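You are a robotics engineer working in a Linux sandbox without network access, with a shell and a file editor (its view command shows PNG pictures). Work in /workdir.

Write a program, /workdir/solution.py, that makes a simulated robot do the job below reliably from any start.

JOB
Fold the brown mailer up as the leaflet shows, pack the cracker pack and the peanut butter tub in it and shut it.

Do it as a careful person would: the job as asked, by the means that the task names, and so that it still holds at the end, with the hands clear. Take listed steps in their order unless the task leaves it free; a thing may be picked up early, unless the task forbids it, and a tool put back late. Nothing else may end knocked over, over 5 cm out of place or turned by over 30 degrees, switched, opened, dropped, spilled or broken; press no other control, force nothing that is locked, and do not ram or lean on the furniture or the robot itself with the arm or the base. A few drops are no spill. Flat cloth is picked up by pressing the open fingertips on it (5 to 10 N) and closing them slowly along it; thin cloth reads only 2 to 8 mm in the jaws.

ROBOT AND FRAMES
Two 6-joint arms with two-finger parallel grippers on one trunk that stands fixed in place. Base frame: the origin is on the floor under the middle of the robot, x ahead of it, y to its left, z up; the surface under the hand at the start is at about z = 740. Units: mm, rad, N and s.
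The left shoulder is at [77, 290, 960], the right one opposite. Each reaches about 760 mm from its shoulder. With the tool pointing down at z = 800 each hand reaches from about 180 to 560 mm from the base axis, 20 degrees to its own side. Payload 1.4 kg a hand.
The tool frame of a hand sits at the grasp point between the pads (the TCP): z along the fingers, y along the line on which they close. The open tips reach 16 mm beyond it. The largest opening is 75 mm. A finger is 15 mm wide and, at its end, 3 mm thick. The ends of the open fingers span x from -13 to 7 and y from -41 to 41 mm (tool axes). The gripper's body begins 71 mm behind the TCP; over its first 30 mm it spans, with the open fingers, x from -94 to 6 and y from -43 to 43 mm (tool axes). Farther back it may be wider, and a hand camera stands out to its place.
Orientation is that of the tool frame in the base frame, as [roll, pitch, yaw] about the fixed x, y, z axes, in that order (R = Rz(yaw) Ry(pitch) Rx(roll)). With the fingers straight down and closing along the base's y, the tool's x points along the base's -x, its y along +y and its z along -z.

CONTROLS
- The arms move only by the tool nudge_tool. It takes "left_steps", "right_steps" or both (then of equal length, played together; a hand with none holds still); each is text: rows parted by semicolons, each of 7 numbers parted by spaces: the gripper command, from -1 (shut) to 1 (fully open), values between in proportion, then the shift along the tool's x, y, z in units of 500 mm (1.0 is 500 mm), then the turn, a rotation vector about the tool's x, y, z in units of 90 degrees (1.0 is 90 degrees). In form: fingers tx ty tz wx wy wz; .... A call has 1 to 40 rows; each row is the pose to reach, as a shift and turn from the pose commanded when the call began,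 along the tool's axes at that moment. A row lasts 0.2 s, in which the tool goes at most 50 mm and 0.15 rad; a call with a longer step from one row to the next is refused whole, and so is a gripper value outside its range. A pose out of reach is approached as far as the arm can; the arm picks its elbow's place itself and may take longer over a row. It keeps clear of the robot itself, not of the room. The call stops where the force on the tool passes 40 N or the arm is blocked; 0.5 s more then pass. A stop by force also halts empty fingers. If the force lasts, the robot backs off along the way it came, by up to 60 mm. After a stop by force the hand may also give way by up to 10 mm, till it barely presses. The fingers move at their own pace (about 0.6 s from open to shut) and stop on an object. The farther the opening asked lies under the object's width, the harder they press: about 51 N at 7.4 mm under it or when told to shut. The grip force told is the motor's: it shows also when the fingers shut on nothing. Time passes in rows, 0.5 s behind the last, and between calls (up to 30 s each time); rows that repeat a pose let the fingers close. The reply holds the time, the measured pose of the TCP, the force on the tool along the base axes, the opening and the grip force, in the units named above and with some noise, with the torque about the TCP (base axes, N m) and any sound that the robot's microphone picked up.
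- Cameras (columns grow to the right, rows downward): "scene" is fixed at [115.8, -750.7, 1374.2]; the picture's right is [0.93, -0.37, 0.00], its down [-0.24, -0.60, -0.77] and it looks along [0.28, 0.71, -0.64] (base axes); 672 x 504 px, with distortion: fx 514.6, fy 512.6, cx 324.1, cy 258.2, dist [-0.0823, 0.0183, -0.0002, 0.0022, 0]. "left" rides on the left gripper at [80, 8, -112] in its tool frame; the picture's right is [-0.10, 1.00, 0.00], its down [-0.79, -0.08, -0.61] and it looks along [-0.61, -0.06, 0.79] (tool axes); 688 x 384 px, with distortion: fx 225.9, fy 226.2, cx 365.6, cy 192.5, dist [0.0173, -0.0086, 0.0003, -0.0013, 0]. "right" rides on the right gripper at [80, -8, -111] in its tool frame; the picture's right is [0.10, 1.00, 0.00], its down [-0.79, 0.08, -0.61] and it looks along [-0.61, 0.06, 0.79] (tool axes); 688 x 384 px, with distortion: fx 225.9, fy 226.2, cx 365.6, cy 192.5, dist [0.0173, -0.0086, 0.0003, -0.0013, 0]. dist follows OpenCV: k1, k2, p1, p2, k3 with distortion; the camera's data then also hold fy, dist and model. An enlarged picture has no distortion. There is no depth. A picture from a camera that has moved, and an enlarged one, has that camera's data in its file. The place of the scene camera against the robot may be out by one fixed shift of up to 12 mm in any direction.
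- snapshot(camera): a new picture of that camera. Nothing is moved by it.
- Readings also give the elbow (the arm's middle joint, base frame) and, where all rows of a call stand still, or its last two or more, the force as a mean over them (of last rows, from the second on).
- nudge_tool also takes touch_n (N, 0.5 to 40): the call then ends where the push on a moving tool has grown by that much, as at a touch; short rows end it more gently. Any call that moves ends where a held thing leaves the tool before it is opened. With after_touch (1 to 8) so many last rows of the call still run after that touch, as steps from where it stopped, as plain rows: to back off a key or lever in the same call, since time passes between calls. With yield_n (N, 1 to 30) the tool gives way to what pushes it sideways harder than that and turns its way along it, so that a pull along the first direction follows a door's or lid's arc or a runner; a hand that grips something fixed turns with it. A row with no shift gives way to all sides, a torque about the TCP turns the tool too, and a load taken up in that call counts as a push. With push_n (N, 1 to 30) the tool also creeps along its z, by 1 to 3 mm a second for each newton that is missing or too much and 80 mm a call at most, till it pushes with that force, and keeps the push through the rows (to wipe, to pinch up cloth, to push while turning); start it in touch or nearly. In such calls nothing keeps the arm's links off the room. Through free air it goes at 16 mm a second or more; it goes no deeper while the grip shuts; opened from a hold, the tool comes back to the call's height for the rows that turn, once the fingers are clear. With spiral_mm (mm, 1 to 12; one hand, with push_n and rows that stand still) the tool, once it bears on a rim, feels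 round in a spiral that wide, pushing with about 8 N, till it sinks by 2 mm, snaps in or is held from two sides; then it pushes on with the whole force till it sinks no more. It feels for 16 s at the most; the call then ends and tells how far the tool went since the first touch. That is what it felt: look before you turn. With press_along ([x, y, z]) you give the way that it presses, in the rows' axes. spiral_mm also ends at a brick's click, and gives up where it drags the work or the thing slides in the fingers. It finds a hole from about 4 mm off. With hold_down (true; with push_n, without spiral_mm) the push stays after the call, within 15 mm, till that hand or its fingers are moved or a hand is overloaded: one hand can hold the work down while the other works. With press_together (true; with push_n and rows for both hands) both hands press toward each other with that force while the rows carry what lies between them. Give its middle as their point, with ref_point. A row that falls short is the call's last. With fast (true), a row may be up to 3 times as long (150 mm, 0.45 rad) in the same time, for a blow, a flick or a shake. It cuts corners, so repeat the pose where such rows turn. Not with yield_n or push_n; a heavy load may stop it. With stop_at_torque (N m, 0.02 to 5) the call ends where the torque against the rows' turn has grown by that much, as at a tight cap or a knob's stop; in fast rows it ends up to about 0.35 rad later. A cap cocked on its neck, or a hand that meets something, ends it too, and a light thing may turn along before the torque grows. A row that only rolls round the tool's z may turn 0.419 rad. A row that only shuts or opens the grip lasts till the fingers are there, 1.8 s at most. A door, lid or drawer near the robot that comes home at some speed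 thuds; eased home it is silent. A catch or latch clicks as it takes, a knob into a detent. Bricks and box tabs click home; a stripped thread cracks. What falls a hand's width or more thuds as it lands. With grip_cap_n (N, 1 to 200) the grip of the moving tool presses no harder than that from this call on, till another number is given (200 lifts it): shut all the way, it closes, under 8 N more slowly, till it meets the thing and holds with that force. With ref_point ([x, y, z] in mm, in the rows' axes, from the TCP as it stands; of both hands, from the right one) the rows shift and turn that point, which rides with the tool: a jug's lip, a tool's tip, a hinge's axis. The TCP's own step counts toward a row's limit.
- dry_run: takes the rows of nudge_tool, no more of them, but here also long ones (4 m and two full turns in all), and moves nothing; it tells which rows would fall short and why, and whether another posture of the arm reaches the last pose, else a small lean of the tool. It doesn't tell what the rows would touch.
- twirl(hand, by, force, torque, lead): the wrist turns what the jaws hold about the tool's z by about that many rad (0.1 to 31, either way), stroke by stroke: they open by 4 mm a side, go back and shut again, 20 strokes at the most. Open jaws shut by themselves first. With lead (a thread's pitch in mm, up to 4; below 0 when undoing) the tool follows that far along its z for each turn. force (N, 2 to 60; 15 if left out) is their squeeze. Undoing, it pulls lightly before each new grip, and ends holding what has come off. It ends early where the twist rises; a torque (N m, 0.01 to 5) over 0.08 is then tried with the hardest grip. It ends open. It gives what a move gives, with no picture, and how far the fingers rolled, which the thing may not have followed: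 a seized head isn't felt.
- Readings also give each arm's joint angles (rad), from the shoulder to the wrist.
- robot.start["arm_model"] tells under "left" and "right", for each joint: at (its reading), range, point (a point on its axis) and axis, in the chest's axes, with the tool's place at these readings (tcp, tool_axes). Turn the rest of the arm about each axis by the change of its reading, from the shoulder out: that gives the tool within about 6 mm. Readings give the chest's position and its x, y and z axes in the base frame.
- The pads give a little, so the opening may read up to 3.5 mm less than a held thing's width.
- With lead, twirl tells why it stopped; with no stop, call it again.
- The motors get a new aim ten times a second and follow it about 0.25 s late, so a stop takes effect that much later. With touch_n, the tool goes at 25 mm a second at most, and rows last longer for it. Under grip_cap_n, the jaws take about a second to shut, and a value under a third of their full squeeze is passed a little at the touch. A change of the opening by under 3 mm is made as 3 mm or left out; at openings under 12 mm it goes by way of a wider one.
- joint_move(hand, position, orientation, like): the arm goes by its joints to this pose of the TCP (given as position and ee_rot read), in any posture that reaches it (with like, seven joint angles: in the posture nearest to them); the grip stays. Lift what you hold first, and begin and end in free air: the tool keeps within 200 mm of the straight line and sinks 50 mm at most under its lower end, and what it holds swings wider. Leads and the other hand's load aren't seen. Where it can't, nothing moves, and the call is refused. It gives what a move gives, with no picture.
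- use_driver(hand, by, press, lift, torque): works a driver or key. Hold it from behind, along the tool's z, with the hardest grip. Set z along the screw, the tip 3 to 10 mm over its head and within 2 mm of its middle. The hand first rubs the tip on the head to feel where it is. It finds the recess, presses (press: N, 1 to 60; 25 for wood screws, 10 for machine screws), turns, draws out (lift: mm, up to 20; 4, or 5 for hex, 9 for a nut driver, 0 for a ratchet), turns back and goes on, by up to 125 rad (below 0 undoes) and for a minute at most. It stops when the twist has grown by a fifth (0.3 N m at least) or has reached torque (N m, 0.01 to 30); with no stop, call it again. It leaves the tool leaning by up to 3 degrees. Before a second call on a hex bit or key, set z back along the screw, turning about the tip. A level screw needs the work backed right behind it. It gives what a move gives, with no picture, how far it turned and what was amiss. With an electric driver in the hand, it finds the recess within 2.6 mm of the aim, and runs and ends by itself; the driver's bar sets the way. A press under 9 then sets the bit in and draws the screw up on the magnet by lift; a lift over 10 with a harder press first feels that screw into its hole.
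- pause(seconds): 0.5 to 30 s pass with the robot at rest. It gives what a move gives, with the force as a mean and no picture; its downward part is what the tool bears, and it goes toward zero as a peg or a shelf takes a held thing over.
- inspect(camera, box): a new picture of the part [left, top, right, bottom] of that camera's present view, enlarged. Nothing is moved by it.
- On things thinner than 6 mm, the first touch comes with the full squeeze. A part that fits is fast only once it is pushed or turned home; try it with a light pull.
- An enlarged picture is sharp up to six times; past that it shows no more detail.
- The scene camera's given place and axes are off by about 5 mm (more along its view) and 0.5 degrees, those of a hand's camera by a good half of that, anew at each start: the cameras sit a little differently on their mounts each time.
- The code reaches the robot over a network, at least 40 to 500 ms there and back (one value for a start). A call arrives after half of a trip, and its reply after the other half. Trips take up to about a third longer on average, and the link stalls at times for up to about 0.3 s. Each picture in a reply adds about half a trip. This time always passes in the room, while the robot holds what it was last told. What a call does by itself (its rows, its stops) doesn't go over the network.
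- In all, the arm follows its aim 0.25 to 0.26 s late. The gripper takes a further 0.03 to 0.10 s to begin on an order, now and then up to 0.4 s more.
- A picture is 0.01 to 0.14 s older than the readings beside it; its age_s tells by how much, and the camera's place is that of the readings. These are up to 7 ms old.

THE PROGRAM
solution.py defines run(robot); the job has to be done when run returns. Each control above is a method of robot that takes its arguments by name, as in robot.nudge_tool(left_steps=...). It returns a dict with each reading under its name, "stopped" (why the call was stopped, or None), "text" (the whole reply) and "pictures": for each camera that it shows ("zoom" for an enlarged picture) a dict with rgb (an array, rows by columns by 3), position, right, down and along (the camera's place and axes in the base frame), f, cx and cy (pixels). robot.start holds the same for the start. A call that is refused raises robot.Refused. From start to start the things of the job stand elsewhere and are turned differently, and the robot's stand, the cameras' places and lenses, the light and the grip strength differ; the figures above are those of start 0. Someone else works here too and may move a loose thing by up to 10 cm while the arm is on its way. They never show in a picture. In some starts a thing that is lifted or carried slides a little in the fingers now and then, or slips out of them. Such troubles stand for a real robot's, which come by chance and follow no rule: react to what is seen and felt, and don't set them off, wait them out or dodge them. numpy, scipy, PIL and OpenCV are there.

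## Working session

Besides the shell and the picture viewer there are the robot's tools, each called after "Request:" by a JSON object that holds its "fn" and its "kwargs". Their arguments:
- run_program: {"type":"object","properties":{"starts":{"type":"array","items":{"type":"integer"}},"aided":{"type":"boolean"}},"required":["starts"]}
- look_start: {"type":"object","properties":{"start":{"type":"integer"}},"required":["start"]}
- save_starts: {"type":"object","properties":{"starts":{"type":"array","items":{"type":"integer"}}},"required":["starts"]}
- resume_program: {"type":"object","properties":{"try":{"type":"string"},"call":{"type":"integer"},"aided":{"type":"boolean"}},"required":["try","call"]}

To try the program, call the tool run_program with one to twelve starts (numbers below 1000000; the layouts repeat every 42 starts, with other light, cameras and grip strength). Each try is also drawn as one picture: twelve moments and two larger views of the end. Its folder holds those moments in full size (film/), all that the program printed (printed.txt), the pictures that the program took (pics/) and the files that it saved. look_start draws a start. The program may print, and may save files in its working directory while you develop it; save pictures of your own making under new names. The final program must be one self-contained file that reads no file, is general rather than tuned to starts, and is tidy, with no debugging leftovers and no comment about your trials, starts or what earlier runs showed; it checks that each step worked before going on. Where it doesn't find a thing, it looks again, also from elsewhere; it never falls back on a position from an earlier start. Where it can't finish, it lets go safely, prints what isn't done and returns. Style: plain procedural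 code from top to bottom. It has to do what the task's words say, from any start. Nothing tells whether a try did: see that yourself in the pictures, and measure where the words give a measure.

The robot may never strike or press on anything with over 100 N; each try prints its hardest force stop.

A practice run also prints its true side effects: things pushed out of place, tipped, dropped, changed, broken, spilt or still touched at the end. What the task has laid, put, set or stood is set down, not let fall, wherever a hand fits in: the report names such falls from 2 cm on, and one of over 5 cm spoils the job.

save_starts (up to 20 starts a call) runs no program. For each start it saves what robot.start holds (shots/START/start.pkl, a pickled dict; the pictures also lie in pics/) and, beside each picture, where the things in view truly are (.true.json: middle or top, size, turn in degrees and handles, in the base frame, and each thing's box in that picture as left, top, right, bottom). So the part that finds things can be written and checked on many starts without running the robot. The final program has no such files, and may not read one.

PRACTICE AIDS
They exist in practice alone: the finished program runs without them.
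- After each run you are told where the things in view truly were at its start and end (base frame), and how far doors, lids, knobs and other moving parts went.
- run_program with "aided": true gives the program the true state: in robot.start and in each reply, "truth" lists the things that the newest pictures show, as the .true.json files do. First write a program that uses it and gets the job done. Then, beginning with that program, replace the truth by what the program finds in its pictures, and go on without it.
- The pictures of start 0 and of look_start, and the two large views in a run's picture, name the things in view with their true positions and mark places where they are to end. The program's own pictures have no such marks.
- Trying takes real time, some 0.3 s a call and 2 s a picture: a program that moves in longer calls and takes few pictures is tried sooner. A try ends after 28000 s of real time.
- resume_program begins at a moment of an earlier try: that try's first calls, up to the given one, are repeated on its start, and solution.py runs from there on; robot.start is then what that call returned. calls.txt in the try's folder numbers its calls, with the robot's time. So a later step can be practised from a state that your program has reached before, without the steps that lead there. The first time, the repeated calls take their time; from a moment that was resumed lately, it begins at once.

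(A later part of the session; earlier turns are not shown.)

```bash
cd /workdir; cat src/j_goods.py src/k_lid.py src/z_run.py
```

```text
# ---------------------------------------------------------------- the goods

PACK, TUB = 'cracker pack', 'peanut butter tub'
GRIP_HEIGHT = 7.0
RING = np.array([polar(1, degrees) for degrees in range(0, 360, 15)])
GOODS = {
    PACK: {'outline': np.array([(56, 28), (-56, 28), (-56, -28), (56, -28.0)]), 'width': 56, 'coloured': (0, 19),
           'hue': -1, 'hand': 'right', 'berth': 26},
    TUB: {'outline': 26 * RING, 'width': 52, 'coloured': (17, 24), 'hue': 1, 'hand': 'left', 'berth': 57}}


def footprint(name, place):
    return GOODS[name]['outline'] @ turn('z', place[2])[:2, :2].T + place[:2]


def on_level(view, where, height):
    """Where the rays through these pixels meet the level at this height."""
    T = camera_pose(view)
    rays = np.c_[where, np.ones(len(where))] @ np.linalg.inv(view['K']).T @ T[:3, :3].T
    return T[:2, 3] + rays[:, :2] * ((height - T[2, 3]) / np.minimum(rays[:, 2], -0.05))[:, None]


def fit_good(view, name, contour, base):
    """The place (x, y, turn) that explains an outline in the picture, and the misfit in millimetres."""
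    low, high = base + np.array(GOODS[name]['coloured'])
    eye, points = camera_pose(view)[:3, 3], on_level(view, contour, high)
    near_hidden = sample(cv2.dilate(view['hidden'], np.ones((5, 5)), borderValue=1), contour, 1.0) > 0.5
    clear = ~near_hidden[(points @ RING.T).argmax(0)]
    extent = (points @ RING.T).max(0)[clear]

    def misses(place):
        top = footprint(name, place)
        outline = np.vstack([top, eye[:2] + (top - eye[:2]) * (eye[2] - high) / (eye[2] - low)])
        return np.r_[(outline @ RING[clear].T).max(0) + place[3] - extent, 0.7 * place[3], 1e-3 * place[2]]

    if clear.sum() < 12:
        return None, np.inf
    fits = [least_squares(misses, (*points.mean(0), heading, 0), loss='soft_l1') for heading in (-60, 0, 60)]
    best = min(fits, key=lambda fit: fit.cost)
    return best.x[:3], np.sqrt(np.mean(best.fun ** 2))


def spot_good(view, name, near, radius, base):
    """The place of a good whose underside is at the height base, within radius of near; None if it doesn't show."""
    hue, found = GOODS[name]['hue'] * view['hue'], [(None, np.inf)]
    around = cv2.medianBlur(cv2.resize(np.uint8(np.clip(hue * 40 + 128, 0, 255)), None, fx=0.125, fy=0.125), 41)
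    contrast = hue - (cv2.resize(around, hue.shape[::-1]) - 128.0) / 40
    for level in (0.45, 0.7, 1.0):
        mask = cv2.morphologyEx(np.uint8((contrast > level) & (view['hidden'] < 0.5)), cv2.MORPH_CLOSE, np.ones((3, 3)))
        for contour in cv2.findContours(mask, cv2.RETR_EXTERNAL, cv2.CHAIN_APPROX_NONE)[0]:
            contour = np.float32(contour[:, 0])
            hull = cv2.convexHull(np.float32(on_level(view, contour, base + 20)))
            size = cv2.contourArea(hull) / cv2.contourArea(np.float32(GOODS[name]['outline']))
            if len(contour) > 25 and 0.5 < size < 2 and np.linalg.norm(hull[:, 0].mean(0) - near[:2]) < radius:
                found.append(fit_good(view, name, contour, base))
    place, misfit = min(found, key=lambda pair: pair[1])
    return place if misfit < 3.5 else None


def find_good(name):
    """Searches the table on the good's own side."""
    hand = GOODS[name]['hand']
    for x, y, z, lean in ((350, 350, 190, 20), (350, 480, 190, 20), (400, 290, 170, 30), (300, 310, 200, 0)):
        move({hand: (spot(hand, x, y, z, 0, 0, lean, ON_TABLE), 0)})
        place = spot_good(take_view(hand), name, (450, SIDE[hand] * 370), 330, TABLE)
        if place is not None:
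            return place
    raise Failure('the %s was not found' % name)


def over_good(name, place, height):
    """The hand across a good at place, its fingertips at this height."""
    hand = GOODS[name]['hand']
    yaws = (-SIDE[hand] * place[2] + 75) % 180 + np.array([-75, 105]) if name == PACK else [90]
    poses = [spot(hand, 0, 0, 0, yaw, frame=pose((*place[:2], height))) for yaw in yaws if yaw < 145]
    return within_reach(hand, max(poses, key=lambda T: joint_margin(hand, T)))


def holding(name):
    hand = GOODS[name]['hand']
    return state['opening'][hand] == 0 and abs(state['reply'][hand + '_opening'] - GOODS[name]['width']) < 6


def pick_up(name, place):
    """Takes a good from the table, looking at it from close by first, as it may have been moved."""
    hand = GOODS[name]['hand']
    for _ in range(8):
        move({hand: (over_good(name, place, TABLE + 70) @ pose((-20, 0, 0)), 75)})
        resync([hand])
        seen = spot_good(take_view(hand), name, place, 150, TABLE)
        steady = seen is not None and np.linalg.norm(seen[:2] - place[:2]) < 15
        place = find_good(name) if seen is None else seen
        if steady:
            grasp = over_good(name, place, TABLE + GRIP_HEIGHT)
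            move({hand: raised(grasp, 30)}, step=25)
            settle({hand: raised(grasp, 30)})
            move({hand: raised(aimed(hand), -30)}, step=8)
            set_grip(hand, 0, 12)
            move({hand: raised(grasp, 14)}, step=8)
            if holding(name):
                return
            set_grip(hand, 75)
            lift_off([hand], 60)
    raise Failure('the %s could not be picked up' % name)


def put_down(name, path):
    """Lowers a held good along path and, if it has got there, opens a little. Then the hand goes back up."""
    hand = GOODS[name]['hand']
    move({hand: path}, step=8)
    arrived = carry(tool(hand), TIP)[2] < carry(path[-1], TIP)[2] + 8
    if arrived:
        set_grip(hand, GOODS[name]['width'] + 10)
    move({hand: [raised(path[-1], 30), within_reach(hand, raised(path[-1], 85))]}, step=15)
    return arrived


def set_aside(name):
    """Sets a held good on the table, well clear of the blank."""
    hand = GOODS[name]['hand']
    place = np.array([420, SIDE[hand] * (340 + GOODS[name]['outline'].max()), 90])
    move({hand: over_good(name, place, max(carry(tool(hand), TIP)[2], TABLE + 22))}, step=20)
    put_down(name, [over_good(name, place, TABLE + GRIP_HEIGHT - 1)])


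def clear_away(name):
    """Sets a good farther out if it lies where the blank's side will be worked on. Gives its place."""
    place = find_good(name)
    for _ in range(4):
        if (SIDE[GOODS[name]['hand']] * footprint(name, place)[:, 1]).min() > 320:
            return place
        pick_up(name, place)
        set_aside(name)
        place = find_good(name)
    raise Failure('the %s could not be moved out of the way' % name)


def over_tray(hand, w):
    """Above the tray, and so far to the front that the wrist stays clear of the upright lid."""
    return spot(hand, -35, w, 98, 90)


def beside_tray(hand):
    return spot(hand, -30, 300, 130, 60)


def spot_in_tray(name):
    """The good's u, w and turn in the tray, seen from over_tray; None if it isn't there."""
    hand = GOODS[name]['hand']
    place = spot_good(take_view(hand), name, mailer_place(), 110, TABLE + CARD)
    if place is not None:
        u, v, _ = carry(inverse(mailer_pose()), (*place[:2], TABLE))
        return np.array([u, SIDE[hand] * v, (place[2] - mailer_place()[2]) % 180 - 90])


def lay_in_tray(name):
    hand, berth = GOODS[name]['hand'], GOODS[name]['berth']
    look(cameras=[hand])
    tip = carry(tool(hand), TIP)
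    seen = spot_good(take_view(hand), name, tip, 70, tip[2] - GRIP_HEIGHT)
    offset = 0.0 if seen is None else np.clip((tip[:2] - seen[:2]) @ mailer_pose()[:2, 1] * SIDE[hand], -30, 30)
    entry, goal = (spot(hand, 4, w + offset, CARD + GRIP_HEIGHT + 4, 90, 0, 10) for w in (berth + 6, berth))
    move({hand: [raised(entry, 80), raised(entry, 35)]}, step=15)
    arrived = put_down(name, [raised(entry, 4), goal])
    move({hand: over_tray(hand, berth + 20)}, step=20)
    return arrived


def pack_good(name, place):
    """Lays a good on the tray's floor, so that the lid's wings and flap can go in beside it."""
    hand = GOODS[name]['hand']
    for _ in range(4):
        move({side: beside_tray(side) for side in HANDS})
        pick_up(name, place)
        way = [spot(hand, -35, w, z, 90) for w, z in ((310, 22), (230, 22), (190, 98))]
        if move({hand: way + [over_tray(hand, GOODS[name]['berth'])]}, step=25) and holding(name):
            lay_in_tray(name)
        if holding(name):
            move({hand: way[::-1]}, step=25)
            set_aside(name)
        else:
            move({hand: (over_tray(hand, GOODS[name]['berth'] + 20), 75)})
            packed = spot_in_tray(name) is not None
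            move({hand: [over_tray(hand, 190), beside_tray(hand)]})
            if packed:
                return
        place = find_good(name)
    raise Failure('the %s could not be packed' % name)


# ---------------------------------------------------------------- the lid

WINGS = {hand: hand + ' wing' for hand in HANDS}


def measure_lid(ranges, hands=HANDS):
    measure(ranges, hands, LID_VIEWPOINTS)


def on_panel(hand, name, u, w, tipped, changes):
    """The hand astride a panel, its fingertips at u, w of the flat blank, reaching in over the far edge."""
    panel = mailer_pose() @ panel_poses({**state['folds'], **changes})[name]
    return spot(hand, 0, 0, 0, 90, tipped, frame=panel @ pose((u, SIDE[hand] * w, CARD / 2), turn('y', 90)))


def on_wing(hand, degrees):
    return on_panel(hand, WINGS[hand], 205, 128, 48, {WINGS[hand]: degrees})


def on_flap(flap, lid):
    return on_panel('right', 'flap', 302, 48, 40, {'flap': flap, 'lid': lid})


def lid_frame(degrees):
    """At the lid's hinge: z along the lid, x out of its back."""
    return mailer_pose() @ panel_poses({**state['folds'], 'lid': degrees})['lid'] @ pose((135.5, 0, CARD / 2), turn('y', 90))


def pinch(grasps):
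    move({hand: (backed(T, 70), 45) for hand, T in grasps.items()})
    move(grasps, step=15)
    settle(grasps)
    return shut_on_card(list(grasps))


def unpinch(hands):
    let_go(hands, 30)
    move({hand: backed(aimed(hand), 65) for hand in hands}, step=15)


def bend_wings():
    """Turns each wing far in by its edge, while the other hand steadies the lid, so that a finger gets a hold on its back."""
    for attempt in range(3):
        if min(fold(name) for name in WINGS.values()) > 56:
            return
        if pinch({hand: on_wing(hand, fold(WINGS[hand])) for hand in HANDS}):
            for hand in HANDS:
                angles = np.r_[np.linspace(fold(WINGS[hand]), 124, 9), [124] * (18 + 10 * attempt), 105, 85, 65, 46]
                move({hand: [on_wing(hand, degrees) for degrees in angles]}, step=12)
            move({hand: on_wing(hand, 62) for hand in HANDS}, step=12)
        unpinch(HANDS)
        measure_lid({'flap': (fold('flap') - 12, fold('flap') + 6), **{name: (0, 84) for name in WINGS.values()}})
    raise Failure("the lid's wings could not be bent")


def bend_flap():
    """Turns the flap far in by its edge. To spare the wrist, the lid is leant back meanwhile and the tray held down."""
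    for attempt in range(3):
        if fold('flap') > 58:
            return
        start, most = (fold('flap') + 16, fold('lid') - 4), (122, -40)
        hold = spot('left', -15, 102, 72, 90, 22, 15)
        move({'left': (raised(hold, 70), 0)})
        press_down({'left': hold}, 14)
        if pinch({'right': on_flap(*start)}):
            there = [pushing('right', on_flap(*angles), (0, 0, -4)) for angles in np.linspace(start, most, 10)]
            back = [on_flap(*angles) for angles in np.linspace(most, (62, 12), 6)]
            move({'right': there + there[-1:] * (18 + 10 * attempt) + back + [on_flap(66, 2)]}, step=12)
        unpinch(['right'])
        lift_off(['left'], 70)
        measure_lid({'lid': (-21, 21), 'flap': (0, 84)})
    raise Failure("the lid's flap could not be bent")


def wing_jaws(hand, wing, behind=1.5, inward=0.0):
    """From the side: one finger on the back of a wing, pushing inwards, the other so far behind the lid."""
    w, depth = polar(36, wing) + (97, 0) + polar(4, wing - 90)
    T = spot(hand, (behind - depth) / 2, w, 72, 90, 68, frame=lid_frame(fold('lid')))
    return pushing(hand, T, (0, -inward, 0)), behind + depth


def sweep_wings(gaps):
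    """Sweeps both wings round at once, so that the pushes cancel, and squeezes each to its gap against the lid."""
    starts = {hand: min(fold(WINGS[hand]), 90) - 22 for hand in HANDS}
    jaws = {hand: wing_jaws(hand, starts[hand], 12) for hand in HANDS}
    move({hand: [(backed(T, 70), opening), backed(T, 40)] for hand, (T, opening) in jaws.items()})
    move(jaws, step=15)
    settle({hand: T for hand, (T, _) in jaws.items()})
    move({hand: [wing_jaws(hand, start + share * (118 - start), behind, 5.5 * share ** 2)
                 for share, behind in ((0.33, 12), (0.66, 12), (0.85, 10), (1, 2))]
          + [wing_jaws(hand, degrees, inward=inward) for degrees, inward in ((135, 4.5), (150, 3))]
          + [(wing_jaws(hand, 162, inward=1)[0], gaps[hand])] * 7 for hand, start in starts.items()}, step=6)
    move({hand: [tool(hand), (tool(hand), 25)] + [wing_jaws(hand, degrees, 8) for degrees in (140, 115, 90, 70)]
          + [backed(wing_jaws(hand, 70, 8)[0], 50)] for hand in HANDS}, step=12)


def tuck_wings():
    """Bends the wings till they stand square to the lid by themselves, and so will pass inside the walls."""
    for gap in (13.5, 12, 9, 6):
        sweep_wings({hand: gap if fold(name) < 84 else 22 for hand, name in WINGS.items()})
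        measure_lid({'lid': (-15, 15), **{name: (45, 111) for name in WINGS.values()}})
        if min(fold(name) for name in WINGS.values()) >= 84:
            return
    raise Failure("the lid's wings do not stay in")


def on_corner(lid, flap, tipped, opening, newtons=0.0):
    """The right hand over the lid's far edge, its nearer fingertip on the back of the flap, pushing along the lid."""
    place = carry(lid_frame(lid) @ pose((0, 0, 128.5), turn('y', -flap)), (3, 0, 42))
    T = spot('right', opening / 2, 20, 0, 90, 37, frame=pose(place, mailer_pose()[:3, :3] @ turn('y', -tipped)))
    return pressing('right', T, -newtons * lid_frame(lid)[:3, 2]), opening


def on_lid(lid, tipped, opening, newtons=0.0):
    """The right hand's farther fingertip on the back of the lid."""
    frame = pose(carry(lid_frame(lid), (3, 0, 90)), mailer_pose()[:3, :3] @ turn('y', -tipped))
    return pushing('right', spot('right', -opening / 2, 20, 0, 90, 37, frame=frame), (0, 0, -newtons)), opening


def squeeze_corner():
    """Pushes the flap down against the upright lid, and closes the fingers on the wedge that the two then make."""
    lid, flap = fold('lid'), fold('flap')
    start = on_corner(lid, flap - 10, -3, 62)[0]
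    move({'right': (within_reach('right', backed(start, 40)), 62)})
    move({'right': start}, step=15)
    settle({'right': start})
    move({'right': [on_corner(lid + more, max(flap, degrees), lid + tipped, opening, newtons) for more, degrees, tipped, opening, newtons in (
        (0, 0, -5, 62, 0), (3, 90, -10, 57, 2.5), (7, 105, -13, 52, 4), (11, 120, -17, 45, 4.5), (12, 124, -17, 42, 3))]}, step=5)


def tuck_flap():
    """Lowers the squeezed corner till the flap is behind the front wall, and lets the flap go while holding the lid."""
    arc = [about_crease(tool('right'), 'lid', degrees) for degrees in np.linspace(0, 72 - fold('lid'), 9)]
    move({'right': [pushing('right', T, (0, 0, -3)) for T in arc[1:]] + [on_lid(72, 28, 55, 1.5), on_lid(73, 15, 75, 1.5)]}, step=6)


def shut_lid():
    for _ in range(4):
        squeeze_corner()
        measure_lid({'lid': (-6, 60), 'flap': (45, 147)}, ['left'])
        if fold('flap') > 112:
            tuck_flap()
            measure_lid({'lid': (24, 87), 'flap': (45, 120)}, ['left'])
            if fold('lid') > 62 and fold('flap') > 85:
                move({'right': [on_lid(degrees, 15, 75, 4) for degrees in (78, 84, 90)] + [on_lid(90, 15, 75, 10)] * 15}, step=5)
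        lift_off(['right'], 80)
        measure_lid({'lid': (-6, 96), 'flap': (45, 111)})
        if fold('lid') > 86:
            return
    raise Failure('the lid does not stay shut')


# ---------------------------------------------------------------- the job

def withdraw():
    """Lets go of whatever card is held and takes both hands clear."""
    let_go(HANDS, 36)
    for hand in HANDS:
        move({hand: backed(aimed(hand), 60)}, step=15)
    for hand in HANDS:
        move({hand: spot(hand, 300, 330, 190, 30, frame=ON_TABLE)})


def run(robot):
    begin(robot)
    try:
        find_blank()
        survey((20, 130, 110, 80, 15, 0))
        places = {name: clear_away(name) for name in GOODS}
        square_blank()
        for hand in HANDS:
            fold_back_ear(hand)
        make_room_in_front()
        fold_front_wall()
        for hand in HANDS:
            fold_front_ear(hand)
        hold_back_wall()
        roll_side('right')
        change_holder()
        roll_side('left')
        leave_side_wall('right')
        measure()
        for hand in HANDS:
            press_top(hand)
        measure()
        for name, place in places.items():
            pack_good(name, place)
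        measure_lid({'lid': (-9, 9)})
        bend_wings()
        bend_flap()
        tuck_wings()
        shut_lid()
        print('The mailer is folded, packed and shut.')
    except (Failure, robot.Refused) as reason:
        print('Not done:', reason)
    withdraw()
```

```bash
cd /workdir; cat src/c_vision.py; cat dev/hooks.py
```

```text
# ---------------------------------------------------------------- pictures

def given_pose(picture):
    axes = np.array([picture['right'], picture['down'], picture['along']]).T
    return pose(picture['position'], Rotation.from_matrix(axes).as_matrix())


def prepare(picture):
    """A picture without distortion, with its camera pose, log colours and the slopes of brightness and hue."""
    K = np.array([[picture['f'], 0, picture['cx']], [0, picture.get('fy', picture['f']), picture['cy']], [0, 0, 1.0]])
    rgb = np.ascontiguousarray(picture['rgb'])
    if picture.get('dist') is not None:
        rgb = cv2.undistort(rgb, K, np.array(picture['dist'], float))
    log = np.log(cv2.GaussianBlur(rgb.astype(np.float32), (0, 0), 0.8) + 6)
    hue = log[..., 0] - log[..., 2]
    hidden = cv2.dilate(np.uint8(rgb.max(2) == 0), np.ones((5, 5)))
    layers = [log.mean(2), cv2.GaussianBlur(hue, (0, 0), 0.8)]
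    slopes = [cv2.Sobel(a, cv2.CV_32F, dx, 1 - dx, scale=1 / 8) for a in layers for dx in (1, 0)]
    return {'rgb': rgb, 'K': K, 'pose': given_pose(picture), 'log': log, 'hue': hue,
            'hidden': hidden.astype(np.float32), 'slopes': np.dstack(slopes)}


def hide(view, parts, margin):
    """Marks the pixels covered by convex pieces, given in the camera's frame, as hidden."""
    mask = np.zeros(view['hidden'].shape, np.uint8)
    for corners in parts:
        if corners[:, 2].min() > 8:
            cv2.fillConvexPoly(mask, cv2.convexHull(np.int32(np.clip(pixels(view, corners), -9000, 9000))), 1)
    view['hidden'] = np.maximum(view['hidden'], cv2.dilate(mask, np.ones((2 * margin + 1,) * 2)))


def pixels(view, points):
    """Pixels of points given in the camera's frame."""
    p = points @ view['K'].T
    return p[..., :2] / np.maximum(p[..., 2:], 1.0)


def sample(image, where, outside=0.0):
    where = np.asarray(where, np.float32)
    grid = where if where.ndim == 3 else where[:, None]
    values = cv2.remap(image, grid, None, cv2.INTER_LINEAR, borderValue=(outside,) * 4)
    return values if where.ndim == 3 else values[:, 0]


def edge_strength(view, where, normal):
    """From 0 to 1: how clearly the picture has an edge across normal at these pixels."""
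    g = sample(view['slopes'], where)
    nx, ny = normal[:, :1], normal[:, 1:]
    across = np.hypot((g[..., 0] * nx + g[..., 1] * ny) / 0.05, (g[..., 2] * nx + g[..., 3] * ny) / 0.025)
    along = np.hypot((g[..., 0] * ny - g[..., 1] * nx) / 0.05, (g[..., 2] * ny - g[..., 3] * nx) / 0.025)
    clear = np.maximum(across - 1.5 * along, 0) ** 2
    return clear / (1 + clear) * (1 - sample(view['hidden'], where, 1.0))


def place_edges(view, edges, mailer, folds):
    """Edge points in the mailer's and the camera's frame, their pixels, and their normals in the picture."""
    panel, points, tangents = edges
    poses = panel_poses(folds)
    stack = np.array([poses[n] for n in NAMES])[panel]
    inside = np.einsum('nij,nj->ni', stack[:, :3, :3], points) + stack[:, :3, 3]
    seen = carry(mailer, inside)
    where = pixels(view, seen)
    along = pixels(view, seen + np.einsum('nij,nj->ni', stack[:, :3, :3], tangents) @ mailer[:3, :3].T) - where
    scale = np.maximum(np.linalg.norm(along, axis=1), 1e-9)
    return inside, seen, where, along[:, ::-1] * (1, -1) / scale[:, None], np.minimum(scale, 1.5), poses


def edges_in_view(view, mailer, folds, only=NAMES):
    edges = visible_edges(inverse(mailer)[:3, 3], folds, only)
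    seen, where = place_edges(view, edges, mailer, folds)[1:3]
    keep = (seen[:, 2] > 20) & (sample(view['hidden'], where, 1.0) < 0.5)
    return [a[keep] for a in edges]


def edge_support(view, mailer, folds, only=NAMES, slack=1.5):
    """Edge strength met by each visible rim point, the weight of each and its pixel."""
    edges = edges_in_view(view, mailer, folds, only)
    if not len(edges[0]):
        return np.zeros(0), np.zeros(0), np.zeros((0, 2))
    where, normal, scale = place_edges(view, edges, mailer, folds)[2:5]
    offsets = np.linspace(-slack, slack, 5)[None, :, None]
    return edge_strength(view, where[:, None] + offsets * normal[:, None], normal).max(1), scale, where


def fit_mailer(view, mailer, folds, free, prior, start, only=NAMES):
    """Draws the mailer's rims onto the picture's edges.

    mailer is its expected pose in the camera's frame, free the creases that may change, prior the information
    matrix of the shift, turn and crease angles (degrees). Gives the pose, the folds and the picture's information.
    """
    x = np.array(start, float)
    moved = np.array([[hangs_on(n, crease) for crease in free] for n in NAMES], float).reshape(len(NAMES), -1)
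    information = np.zeros_like(prior)

    def current():
        return mailer @ untwist(x), {**folds, **{n: folds.get(n, 0.0) + d for n, d in zip(free, x[6:])}}

    for width in (5, 3, 2, 1.3, 1):
        edges = edges_in_view(view, *current(), only)
        if len(edges[0]) < 20:
            break
        offsets = np.arange(-3 * width - 1, 3 * width + 1.01, max(0.5, width / 6))
        for _ in range(3):
            T, now = current()
            inside, seen, where, normal, scale, poses = place_edges(view, edges, T, now)
            strength = edge_strength(view, where[:, None] + offsets[None, :, None] * normal[:, None], normal)
            bell = np.exp(-0.5 * (offsets / width) ** 2)
            belief = strength ** 2 * bell
            total = belief.sum(1) + 1e-9
            shift = belief @ offsets / total
            weight = scale * total / (total + 0.03 * bell.sum()) / (4 * (1 + 0.25 * width ** 2))
            slope = normal * np.diag(view['K'])[:2] / seen[:, 2:]
            slope = np.c_[slope, -(slope * seen[:, :2]).sum(1) / seen[:, 2]] @ T[:3, :3]
            columns = [slope, np.cross(inside, slope)]
            for j, name in enumerate(free):
                axis = poses[name][:3, :3] @ np.r_[PANELS[name][2], 0.0]
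                arm = inside - carry(poses[name], np.r_[PANELS[name][1], CARD / 2])
                columns.append((np.radians(np.cross(axis, arm) * slope).sum(1) * moved[edges[0], j])[:, None])
            J = np.hstack(columns)
            information = J.T @ (J * weight[:, None])
            x += 1.3 * np.linalg.solve(information + prior, J.T @ (weight * shift) - prior @ x)
    return *current(), information


def edge_maps(view, blur):
    """Blurred edge strength for eight directions, stacked one under the other."""
    if ('maps', blur) not in view:
        g, maps = view['slopes'], []
        for a in np.arange(8) * np.pi / 8:
            nx, ny = np.float32([np.cos(a), np.sin(a)])
            across = np.hypot((g[..., 0] * nx + g[..., 1] * ny) / 0.05, (g[..., 2] * nx + g[..., 3] * ny) / 0.025)
            along = np.hypot((g[..., 0] * ny - g[..., 1] * nx) / 0.05, (g[..., 2] * ny - g[..., 3] * nx) / 0.025)
            clear = np.maximum(across - 1.5 * along, 0) ** 2
            strength = (clear / (1 + clear)) ** 2 * (1 - view['hidden'])
            near = cv2.GaussianBlur(cv2.dilate(strength, np.ones((3, 3))), (0, 0), blur)
            maps.append(near - cv2.GaussianBlur(near, (0, 0), 4 * blur))
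        view['maps', blur] = maps
    return view['maps', blur]


def rate_poses(view, mailer, folds, changes, blur, only=NAMES):
    """How well the rims meet edges for each change of the mailer's pose (in the mailer's frame)."""
    edges = [a[::2] for a in visible_edges(inverse(mailer)[:3, 3], folds, only)]
    inside, _, _, normal, scale, _ = place_edges(view, edges, mailer, folds)
    direction = np.int32(np.round(np.arctan2(normal[:, 1], normal[:, 0]) * 8 / np.pi)) % 8
    poses, score = mailer @ np.asarray(changes), np.zeros(len(changes))
    for k, image in enumerate(edge_maps(view, blur)):
        points = inside[direction == k]
        if len(points):
            seen = points @ poses[:, :3, :3].transpose(0, 2, 1) + poses[:, None, :3, 3]
            score += sample(image, pixels(view, seen)) @ scale[direction == k]
    return score


def best_few(scores, places, count, distance):
    chosen = []
    for k in np.argsort(-scores):
        if all(np.linalg.norm(places[k] - places[j]) > distance for j in chosen):
            chosen.append(k)
            if len(chosen) == count:
                break
    return chosen


# ================================================================ development only
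import pickle, os, time, sys, glob, builtins
np.set_printoptions(precision=1, suppress=True, linewidth=220)
DEV = {'calls': 0, 'truth': {}, 'fresh': {}, 'step': 0, 'minmargin': 9, 'shown': {}}
RUN = {'skip': 0, 'depth': 0, 'until': None, 'results': []}
SHORT = {'front wall': 'front', 'back wall': 'back', 'lid': 'lid', 'tuck flap': 'flap'}
for _h in HANDS:
    SHORT.update({_h + ' front ear': _h + ' front ear', _h + ' back ear': _h + ' back ear', _h + ' outer wall': _h + ' outer',
                  _h + ' wall top': _h + ' top', _h + ' inner wall': _h + ' inner', _h + ' lid wing': _h + ' wing'})
ABBR = {n: (n[0].upper() if n != 'flap' else 'T') if ' ' not in n else ''.join(w[0] for w in n.split()) for n in NAMES[1:]}

def log(*a):
    with open('log.txt', 'a') as f: builtins.print(*a, file=f)

def print(*a):
    log('>>', *a); builtins.print(*a)

def note_truth(r):
    t = r.get('truth')
    if isinstance(t, dict): t = t['things']
    DEV['fresh'] = {}
    for x in t or []:
        n = x['name'].replace('brown mailer ', '')
        DEV['truth'][SHORT.get(n, n)] = DEV['fresh'][SHORT.get(n, n)] = x

def caller():
    f = sys._getframe(2); names = []
    while f:
        if f.f_code.co_name not in ('call', 'play', 'move', 'wrapped', 'run', '<module>', '<dictcomp>', '<listcomp>') and 'solution' in f.f_code.co_filename: names.append(f.f_code.co_name)
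        f = f.f_back
    return '<'.join(names[:2])

class Proxy:
    def __init__(self, robot):
        self.robot = robot; self.start = robot.start; self.Refused = robot.Refused; note_truth(robot.start)
    def __getattr__(self, name):
        def call(**kw):
            try: r = getattr(self.robot, name)(**kw)
            except self.Refused as e:
                DEV['calls'] += 1; log('  REFUSED', DEV['calls'], name, caller(), str(e)[:150]); raise
            DEV['calls'] += 1; DEV['time'] = r.get('time', DEV.get('time'))
            note_truth(r); trace(r)
            open('texts.txt', 'a').write('#%d %s %s\n%s\n' % (DEV['calls'], name, caller(), r['text'][:1800]))
            if r.get('stopped'): log('  STOP', DEV['calls'], caller(), r['stopped'][8:80])
            for l in r['text'].split('\n'):
                if 'out of reach' in l or 'would meet' in l: log('  REACH', DEV['calls'], caller(), l[:170])
                if l.startswith('heard'): log('  SOUND', DEV['calls'], l[:150])
            return r
        return call

def true_folds():
    return {n: DEV['truth'][n]['now'] for n in NAMES[1:] if n in DEV['truth']}

def true_place():
    m = DEV['truth'].get('brown mailer')
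    return np.array([m['centre'][0], m['centre'][1], (m['yaw'] + 270) % 360 - 180]) if m else np.full(3, np.nan)

def true_good(name):
    m = DEV['truth'].get(name)
    return np.array([*m['centre'], m['yaw']]) if m else np.full(4, np.nan)

def angles(everything=False):
    now = true_folds(); new = {n: a for n, a in now.items() if abs(a - DEV['shown'].get(n, 0)) >= 1.5 or everything and abs(a) > 1.5}
    DEV['shown'].update(new)
    return ' '.join('%s=%.0f' % (ABBR[n], a) for n, a in new.items())

def show(tag='', *hands, everything=False):
    m = DEV['truth'].get('brown mailer', {})
    log(tag, 'c%d' % DEV['calls'], 'box', np.round(true_place()).astype(int) if m else '', ('tilt %s' % m['tilt']) if m.get('tilt') else '', angles(everything), *[(h[0] + str(tip_place(h)) + ' %.1f/%.0fN' % (state['reply'][h + '_opening'], state['reply'][h + '_grip_force'])) for h in hands])

def kept():
    keep = {k: v for k, v in state.items() if k != 'robot'}
    keep['reply'] = {k: v for k, v in keep['reply'].items() if k != 'pictures'}
    return keep

def overlay(view, T, folds):
    im = view['rgb'].copy(); hid = view['hidden'] > .5; im[hid] = im[hid] * .7 + np.array([0, 0, 60])
    e = edges_in_view(view, T, folds)
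    if len(e[0]):
        for p, q in zip(place_edges(view, e, T, folds)[2], edge_support(view, T, folds)[0]):
            cv2.circle(im, (int(p[0] * 16), int(p[1] * 16)), 12, (0, 255, 0) if q > .4 else (255, 0, 255), -1, cv2.LINE_AA, 4)
    return im

_open_view, _look, _fit_views, _reading_for, _move, _begin, _spot_good = open_view, look, fit_views, reading_for, move, begin, spot_good
def open_view(picture, camera):
    view = _open_view(picture, camera); view['call'] = DEV['calls']
    RUN.setdefault('views', []).append(view); RUN['views'] = RUN['views'][-2:]
    pickle.dump((kept(), camera, DEV['truth'], list(DEV['fresh']), picture), open('view_%03d.pkl' % DEV['calls'], 'wb'))
    return view

def fit_views(views, ranges):
    s = _fit_views(views, ranges); RUN['supports'].append(round(float(s), 2)); return s

def look(ranges=None, cameras=HANDS):
    RUN['supports'] = []; t0 = time.process_time(); ok = _look(ranges, cameras); tf = true_folds(); views = RUN['views'][-len(cameras):]
    pickle.dump(([v['call'] for v in views], ranges, caller()), open('look_%03d.pkl' % DEV['calls'], 'wb'))
    for v in views: cv2.imwrite('fit_%03d.jpg' % v['call'], overlay(v, mailer_in(v), state['folds'])[:, :, ::-1])
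    log('    look c%d %s' % (DEV['calls'], ''.join(c[0] for c in cameras)), 'ok' if ok else 'BAD', RUN['supports'], '%.0fs' % (time.process_time() - t0), 'err', mailer_place() - true_place(),
        ' '.join('%s=%.0f(%.0f)%s' % (ABBR[n], a, tf.get(n, np.nan), '!!' if abs(a - tf.get(n, a)) > 5 else '') for n, a in state['folds'].items() if n in (ranges or {}) or abs(a - tf.get(n, a)) > 3.5))
    return ok

def spot_good(view, name, near, radius, base):
    p = _spot_good(view, name, near, radius, base); t = true_good(name)
    pickle.dump((view['call'], name, near, radius, base), open('good_%03d.pkl' % DEV['calls'], 'wb'))
    log('    good c%d %s' % (DEV['calls'], name[:6]), caller(), 'NONE' if p is None else np.r_[p[:2] - t[:2], (p[2] - t[3] + 90) % 180 - 90 if name == PACK else 0], 'true', t)
    return p

def reading_for(hand, T):
    m = joint_margin(hand, T)
    if m < DEV['minmargin']: DEV['minmargin'], DEV['worst'] = m, (hand, joints_for(hand, T))
    return _reading_for(hand, T)

def move(*a, **k):
    DEV['minmargin'] = 9
    r = _move(*a, **k)
    if DEV['minmargin'] < .02: log('  LIMIT', DEV['calls'], DEV['worst'][0], np.round(DEV['worst'][1], 2).tolist(), sys._getframe(1).f_code.co_name, sys._getframe(1).f_lineno)
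    if RUN.get('verbose'): show('      mv %s:%d' % (sys._getframe(1).f_code.co_name, sys._getframe(1).f_lineno), *a[0])
    return r

def trace(r):
    if 'left_position' in r: DEV['last'] = {k: v for k, v in r.items() if k.startswith(('left_', 'right_'))}
    if 'last' not in DEV: return
    r = DEV['last']
    T = {h: true_tool(h, pose(r[h + '_position'], Rotation.from_euler('xyz', r[h + '_ee_rot']).as_matrix())) for h in HANDS}
    with open('trace.pkl', 'ab') as f:
        pickle.dump((DEV['calls'], DEV['truth'], list(DEV['fresh']), T, {h: r[h + '_opening'] for h in HANDS}, state['x'][66:].copy()), f)

def push(h):
    """Force at the tip (mailer axes u, w, z) reckoned from the joints' lag."""
    q = joints_for(h, reading(h)); T, p, ax = arm_chain(h, q)
    J = np.cross(ax, (carry(T, TIP) - p) / 1000); tau = JOINT_STIFFNESS * (joints_for(h, state['command'][h]) - q)
    W = 1 / np.array([.2, .45, .25, .03, .05, .04])
    return mailer_pose()[:3, :3].T @ np.linalg.lstsq(J * W[:, None], tau * W, rcond=None)[0] * (1, SIDE[h], 1)

def tab(h):
    f = true_folds(); a, b, c = np.radians(np.cumsum([f[h + ' outer'], f[h + ' top'], f[h + ' inner']]))
    return 'A%.1f B%.1f C%.1f tab w %.2f z %.2f' % (f[h + ' outer'], f[h + ' top'], f[h + ' inner'], 108.3 + 69 * np.cos(a) + 6.8 * np.cos(b) + 69.9 * np.cos(c), 1.5 + 69 * np.sin(a) + 6.8 * np.sin(b) + 69.9 * np.sin(c) - 1.5 * abs(np.cos(c)))

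def begin(robot):
    """On a resumed try: takes the state of the newest mark of this start that has the same time."""
    if robot.start.get('time', 0) < 0.5: return _begin(Proxy(robot))
    start = os.getcwd().split('_start')[-1]
    for f in sorted(glob.glob('/workdir/runs/*_start%s/mark_*.pkl' % start), reverse=True):
        keep, dev, results = pickle.load(open(f, 'rb'))
        r = keep['reply']
        if abs(dev['time'] - robot.start['time']) < 1.5 and ('left_position' not in robot.start or all(np.linalg.norm(np.subtract(r[h + '_position'], robot.start[h + '_position'])) < 2 for h in HANDS)):
            DEV.update(dev); state.update(keep); state.setdefault("latched", set()); state['robot'] = Proxy(robot); RUN.update(skip=dev['step'], results=results); DEV['step'] = 0
            return log('RESUMED', f)
    raise SystemExit('no mark at %s' % robot.start['time'])

def wrap(name, top):
    inner = globals()[name]
    def wrapped(*a, **k):
        main = RUN['depth'] == 0 and sys._getframe(1).f_code.co_name in ('run', '<dictcomp>')
        if main:
            DEV['step'] += 1
            if DEV['step'] <= RUN['skip']: return RUN['results'][DEV['step'] - 1]
        RUN['depth'] += 1
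        try: r = inner(*a, **k)
        finally: RUN['depth'] -= 1
        tag = name + ' ' + ' '.join(x if isinstance(x, str) else ''.join(y[0] for y in x) for x in a if isinstance(x, str) or isinstance(x, (list, tuple)) and x and isinstance(x[0], str))
        if main:
            RUN['results'] = RUN['results'][:DEV['step'] - 1] + [r]
            pickle.dump((kept(), DEV, RUN['results']), open('mark_%03d.pkl' % DEV['calls'], 'wb'))
            show('== %s t=%.0f' % (tag, DEV['time']), everything=True)
            if RUN['until'] and tag.startswith(RUN['until']): raise Failure('stopped after ' + tag)
        elif top: show('  ' + tag + (' -> %s' % r if isinstance(r, (bool, np.bool_)) else ''))
        return r
    globals()[name] = wrapped

QUIET = ('measure', 'measure_lid', 'look', 'survey', 'shut_on_card')
for _n in re.findall(r'^def (\w+)\(', open(__file__ if '__file__' in globals() else '/workdir/solution.py').read().split('# =====')[0], re.M):
    if _n.startswith(('find_', 'survey', 'clear_', 'square_', 'fold_', 'make_room', 'hold_', 'roll_', 'change_', 'leave_', 'measure', 'pack_', 'bend_', 'shut_', 'prise', 'push_over', 'slide_',
                      'take_back', 'turn_back', 'lift_back', 'raise_', 'break_', 'seat_', 'pick_up', 'put_down', 'lower_', 'squeeze_', 'sweep_', 'press_lid', 'press_top', 'pinch', 'tuck_', 'draw_to', 'lay_in', 'set_aside')) and _n != 'prise_up':
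        wrap(_n, _n not in QUIET and not _n.startswith('find_'))
```

```bash
cd /workdir; python3 dev/rolls.py 082; python3 dev/rolls.py 082 x | head -60; cat dev/rolls.py
```

```text
1  r c225 FB 91/90 ears 90/89 | brk FB 91/90 90/90 top 90/70/21 [-2  2 -1] | roll FB 91/91 90/75/96 [-1  2 -1] | n 36 80/100
1  l c286 FB 91/91 ears 90/89 | brk FB 91/91 90/90 top 88/99/22 [ 0 -1  0] | roll FB 91/90 90/69/110 [ 2 -1  0] | n 10 80/100
10 r c241 FB 91/89 ears 91/90 | brk FB 91/90 91/91 top 90/71/15 [-4  3 -3] | roll FB 91/90 90/72/101 [16 -1  6] | n 56 68/107
11 r c193 FB 91/87 ears 90/92 | brk FB 91/88 90/92 top 90/99/15 [-5  5 -3] | roll FB 91/88 90/75/95 [14  0  7] | n 16 80/100
11 l c235 FB 91/88 ears 92/86 | brk FB 91/88 91/90 top 90/98/19 [0 0 1] | roll FB 91/88 90/69/110 [ 3 -1  0] | n 9 80/100
12 r c188 FB 88/87 ears 89/90 | brk FB 88/87 90/90 top 90/100/14 [-6  5 -3] | roll FB 88/88 90/75/95 [22  1 10] | n 14 83/97
12 l c225 FB 88/89 ears 89/87 | brk FB 88/89 90/90 top 89/99/14 [ 0 -1  0] | roll FB 89/89 90/74/97 [ 1 -1  0] | n 14 80/100
18 r c196 FB 91/87 ears 91/90 | brk FB 91/88 91/91 top 90/99/13 [-8  6 -4] | roll FB 91/88 90/78/90 [20  1  9] | n 34 80/100
18 l c253 FB 91/88 ears 89/85 | brk FB 91/88 90/90 top 89/98/14 [ 1 -1  1] | roll FB 90/88 90/77/93 [ 1 -2  0] | n 14 80/100
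2  r c221 FB 91/89 ears 88/89 | brk FB 91/89 90/90 top 90/71/28 [-6  5 -3] | roll FB 91/90 90/74/98 [19  0  7] | n 58 78/101
3  r c227 FB 91/90 ears 90/90 | brk FB 91/90 90/90 top 90/99/15 [-5  3 -3] | roll FB 91/90 90/80/99 [ 4  2 -1] | n 7 82/99
3  l c259 FB 91/90 ears 91/90 | brk FB 91/90 91/90 top 89/98/20 [-1 -1  0] | roll FB 91/90 89/79/90 [ 0 -1  0] | n 8 80/100
5  r c212 FB 91/90 ears 91/90 | brk FB 91/90 90/91 top 90/99/20 [-5  4 -3] | roll FB 91/91 90/69/109 [15  1  4] | n 16 80/100
5  l c253 FB 91/90 ears 91/85 | brk FB 91/90 91/90 top 90/99/14 [ 0 -1  0] | roll FB 91/90 90/80/99 [ 2 -2  0] | n 7 82/98
7  r c219 FB 91/90 ears 93/90 | brk FB 91/90 93/92 top 90/99/14 [-4  3 -2] | roll FB 91/91 89/76/95 [22  0  7] | n 15 85/95
7  l c259 FB 88/90 ears 92/86 | brk FB 88/89 92/91 top 90/99/16 [ 0 -1  0] | roll FB 88/89 89/73/100 [ 2 -1 -1] | n 11 80/100
8  r c214 FB 91/87 ears 89/89 | brk FB 91/87 90/91 top 90/99/11 [-7  4 -4] | roll FB 91/88 90/84/82 [17 -2  8] | n 14 84/97
8  l c251 FB 90/89 ears 91/86 | brk FB 90/89 91/90 top 88/98/11 [ 0 -1  0] | roll FB 90/88 89/76/93 [ 2 -1  0] | n 8 80/100
1  r c225 FB 91/90 ears 90/89 | brk FB 91/90 90/90 top 90/70/21 [-2  2 -1] | roll FB 91/91 90/75/96 [-1  2 -1] | n 36 80/100
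      outer finger [[15.1, 100.1, 94.9], [7.9, 84.4, 73.9], [7.8, 106.3, 20.3]]
1  l c286 FB 91/91 ears 90/89 | brk FB 91/91 90/90 top 88/99/22 [ 0 -1  0] | roll FB 91/90 90/69/110 [ 2 -1  0] | n 10 80/100
      outer finger [[13.5, 101.0, 94.5], [-7.4, 81.2, 61.4], [10.8, 110.6, 19.1]]
10 r c241 FB 91/89 ears 91/90 | brk FB 91/90 91/91 top 90/71/15 [-4  3 -3] | roll FB 91/90 90/72/101 [16 -1  6] | n 56 68/107
      outer finger [[13.3, 100.9, 94.3], [5.4, 85.6, 76.5], [12.0, 112.7, 18.8]]
11 r c193 FB 91/87 ears 90/92 | brk FB 91/88 90/92 top 90/99/15 [-5  5 -3] | roll FB 91/88 90/75/95 [14  0  7] | n 16 80/100
      outer finger [[14.4, 102.6, 94.8], [-5.6, 80.4, 65.7], [7.4, 113.8, 17.9]]
11 l c235 FB 91/88 ears 92/86 | brk FB 91/88 91/90 top 90/98/19 [0 0 1] | roll FB 91/88 90/69/110 [ 3 -1  0] | n 9 80/100
      outer finger [[13.5, 96.8, 96.1], [-8.3, 79.1, 63.0], [7.2, 115.1, 19.7]]
12 r c188 FB 88/87 ears 89/90 | brk FB 88/87 90/90 top 90/100/14 [-6  5 -3] | roll FB 88/88 90/75/95 [22  1 10] | n 14 83/97
      outer finger [[15.5, 100.7, 93.8], [-2.2, 79.9, 66.9], [29.7, 109.1, 34.1]]
12 l c225 FB 88/89 ears 89/87 | brk FB 88/89 90/90 top 89/99/14 [ 0 -1  0] | roll FB 89/89 90/74/97 [ 1 -1  0] | n 14 80/100
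      outer finger [[13.5, 100.2, 95.0], [-1.0, 82.2, 65.8], [7.1, 107.2, 19.5]]
18 r c196 FB 91/87 ears 91/90 | brk FB 91/88 91/91 top 90/99/13 [-8  6 -4] | roll FB 91/88 90/78/90 [20  1  9] | n 34 80/100
      outer finger [[14.4, 100.4, 94.6], [-3.6, 79.6, 67.7], [25.4, 109.6, 31.7]]
18 l c253 FB 91/88 ears 89/85 | brk FB 91/88 90/90 top 89/98/14 [ 1 -1  1] | roll FB 90/88 90/77/93 [ 1 -2  0] | n 14 80/100
      outer finger [[14.4, 98.6, 94.0], [-3.8, 81.2, 63.5], [7.2, 108.8, 20.4]]
2  r c221 FB 91/89 ears 88/89 | brk FB 91/89 90/90 top 90/71/28 [-6  5 -3] | roll FB 91/90 90/74/98 [19  0  7] | n 58 78/101
      outer finger [[13.5, 101.8, 94.9], [0.0, 82.9, 72.7], [14.2, 114.1, 23.8]]
3  r c227 FB 91/90 ears 90/90 | brk FB 91/90 90/90 top 90/99/15 [-5  3 -3] | roll FB 91/90 90/80/99 [ 4  2 -1] | n 7 82/99
      outer finger [[14.0, 102.5, 94.1], [-6.0, 79.0, 66.1], [8.5, 112.6, 20.1]]
3  l c259 FB 91/90 ears 91/90 | brk FB 91/90 91/90 top 89/98/20 [-1 -1  0] | roll FB 91/90 89/79/90 [ 0 -1  0] | n 8 80/100
      outer finger [[14.3, 102.0, 93.5], [-10.6, 81.1, 60.5], [7.0, 110.1, 19.3]]
5  r c212 FB 91/90 ears 91/90 | brk FB 91/90 90/91 top 90/99/20 [-5  4 -3] | roll FB 91/91 90/69/109 [15  1  4] | n 16 80/100
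      outer finger [[14.1, 101.7, 94.9], [-8.0, 77.5, 64.1], [9.7, 114.2, 20.6]]
5  l c253 FB 91/90 ears 91/85 | brk FB 91/90 91/90 top 90/99/14 [ 0 -1  0] | roll FB 91/90 90/80/99 [ 2 -2  0] | n 7 82/98
      outer finger [[14.0, 101.2, 93.8], [-1.2, 82.7, 65.8], [12.7, 107.2, 21.3]]
7  r c219 FB 91/90 ears 93/90 | brk FB 91/90 93/92 top 90/99/14 [-4  3 -2] | roll FB 91/91 89/76/95 [22  0  7] | n 15 85/95
      outer finger [[13.8, 100.3, 94.2], [-4.2, 80.4, 64.5], [11.3, 112.5, 23.3]]
7  l c259 FB 88/90 ears 92/86 | brk FB 88/89 92/91 top 90/99/16 [ 0 -1  0] | roll FB 88/89 89/73/100 [ 2 -1 -1] | n 11 80/100
      outer finger [[14.2, 101.5, 94.0], [-4.3, 80.1, 65.2], [10.0, 108.5, 20.0]]
8  r c214 FB 91/87 ears 89/89 | brk FB 91/87 90/91 top 90/99/11 [-7  4 -4] | roll FB 91/88 90/84/82 [17 -2  8] | n 14 84/97
      outer finger [[13.4, 100.3, 95.1], [-1.3, 82.6, 66.9], [23.8, 111.0, 30.5]]
8  l c251 FB 90/89 ears 91/86 | brk FB 90/89 91/90 top 88/98/11 [ 0 -1  0] | roll FB 90/88 89/76/93 [ 2 -1  0] | n 8 80/100
      outer finger [[14.5, 98.8, 93.4], [-0.5, 82.8, 65.5], [9.0, 106.9, 21.7]]
import sys,re; sys.path.insert(0,'/workdir/dev')
from draw import *
for d in sorted(glob.glob('/workdir/runs/%s*'%sys.argv[1])):
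    tr=read_trace(d.split('/')[-1]) if False else {}
    with open(d+'/trace.pkl','rb') as f:
        while True:
            try: r=pickle.load(f); tr[r[0]]=r
            except EOFError: break
    who={int(m[1]):m[2] for m in re.finditer(r'^#(\d+) \S+ (\S*)',open(d+'/texts.txt').read(),re.M)}
    cs=[c for c in who if who[c].startswith('raise_side') and not who.get(c-1,'').startswith('raise_side')]
    for c in cs:
        h='right' if c==cs[0] else 'left'; f=lambda k,*n:'/'.join('%.0f'%tr[k][1][x if x in('front','back') else h+' '+x]['now'] for x in n)
        box=lambda k:np.array([*tr[k][1]['brown mailer']['centre'][:2],tr[k][1]['brown mailer']['yaw']])
        b=[k for k in who if k>c and who[k].startswith('break_top')][1]; r=[k for k in who if k>c and who[k].startswith('roll_inner')][1]
        e=[k for k in who if k>c and 'leave_side' in who[k]][0]
        print(d.split('start')[1].ljust(2),h[0],'c%d'%c,'FB',f(c-1,'front','back'),'ears',f(c-1,'front ear','back ear'),'| brk FB',f(b,'front','back'),f(b,'front ear','back ear'),'top',f(b,'outer','top','inner'),np.round(box(b)-box(c-1)).astype(int),'| roll FB',f(r,'front','back'),f(r,'outer','top','inner'),np.round(box(r)-box(c-1)).astype(int),'| n',e-r,f(e-1,'top','inner'))
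        if len(sys.argv)>2:
            out=[]
            for k in (b-1,b,r):
                _,truth,fresh,tools,op,est=tr[k]; M=pose((*est[:2],740),turn('z',est[2])); 
                out.append(np.round(carry(inverse(M)@tools[h],TIP+(0,SIDE[h]*op[h]/2,0))*(1,SIDE[h],1),1).tolist())
            print('      outer finger',out)
```

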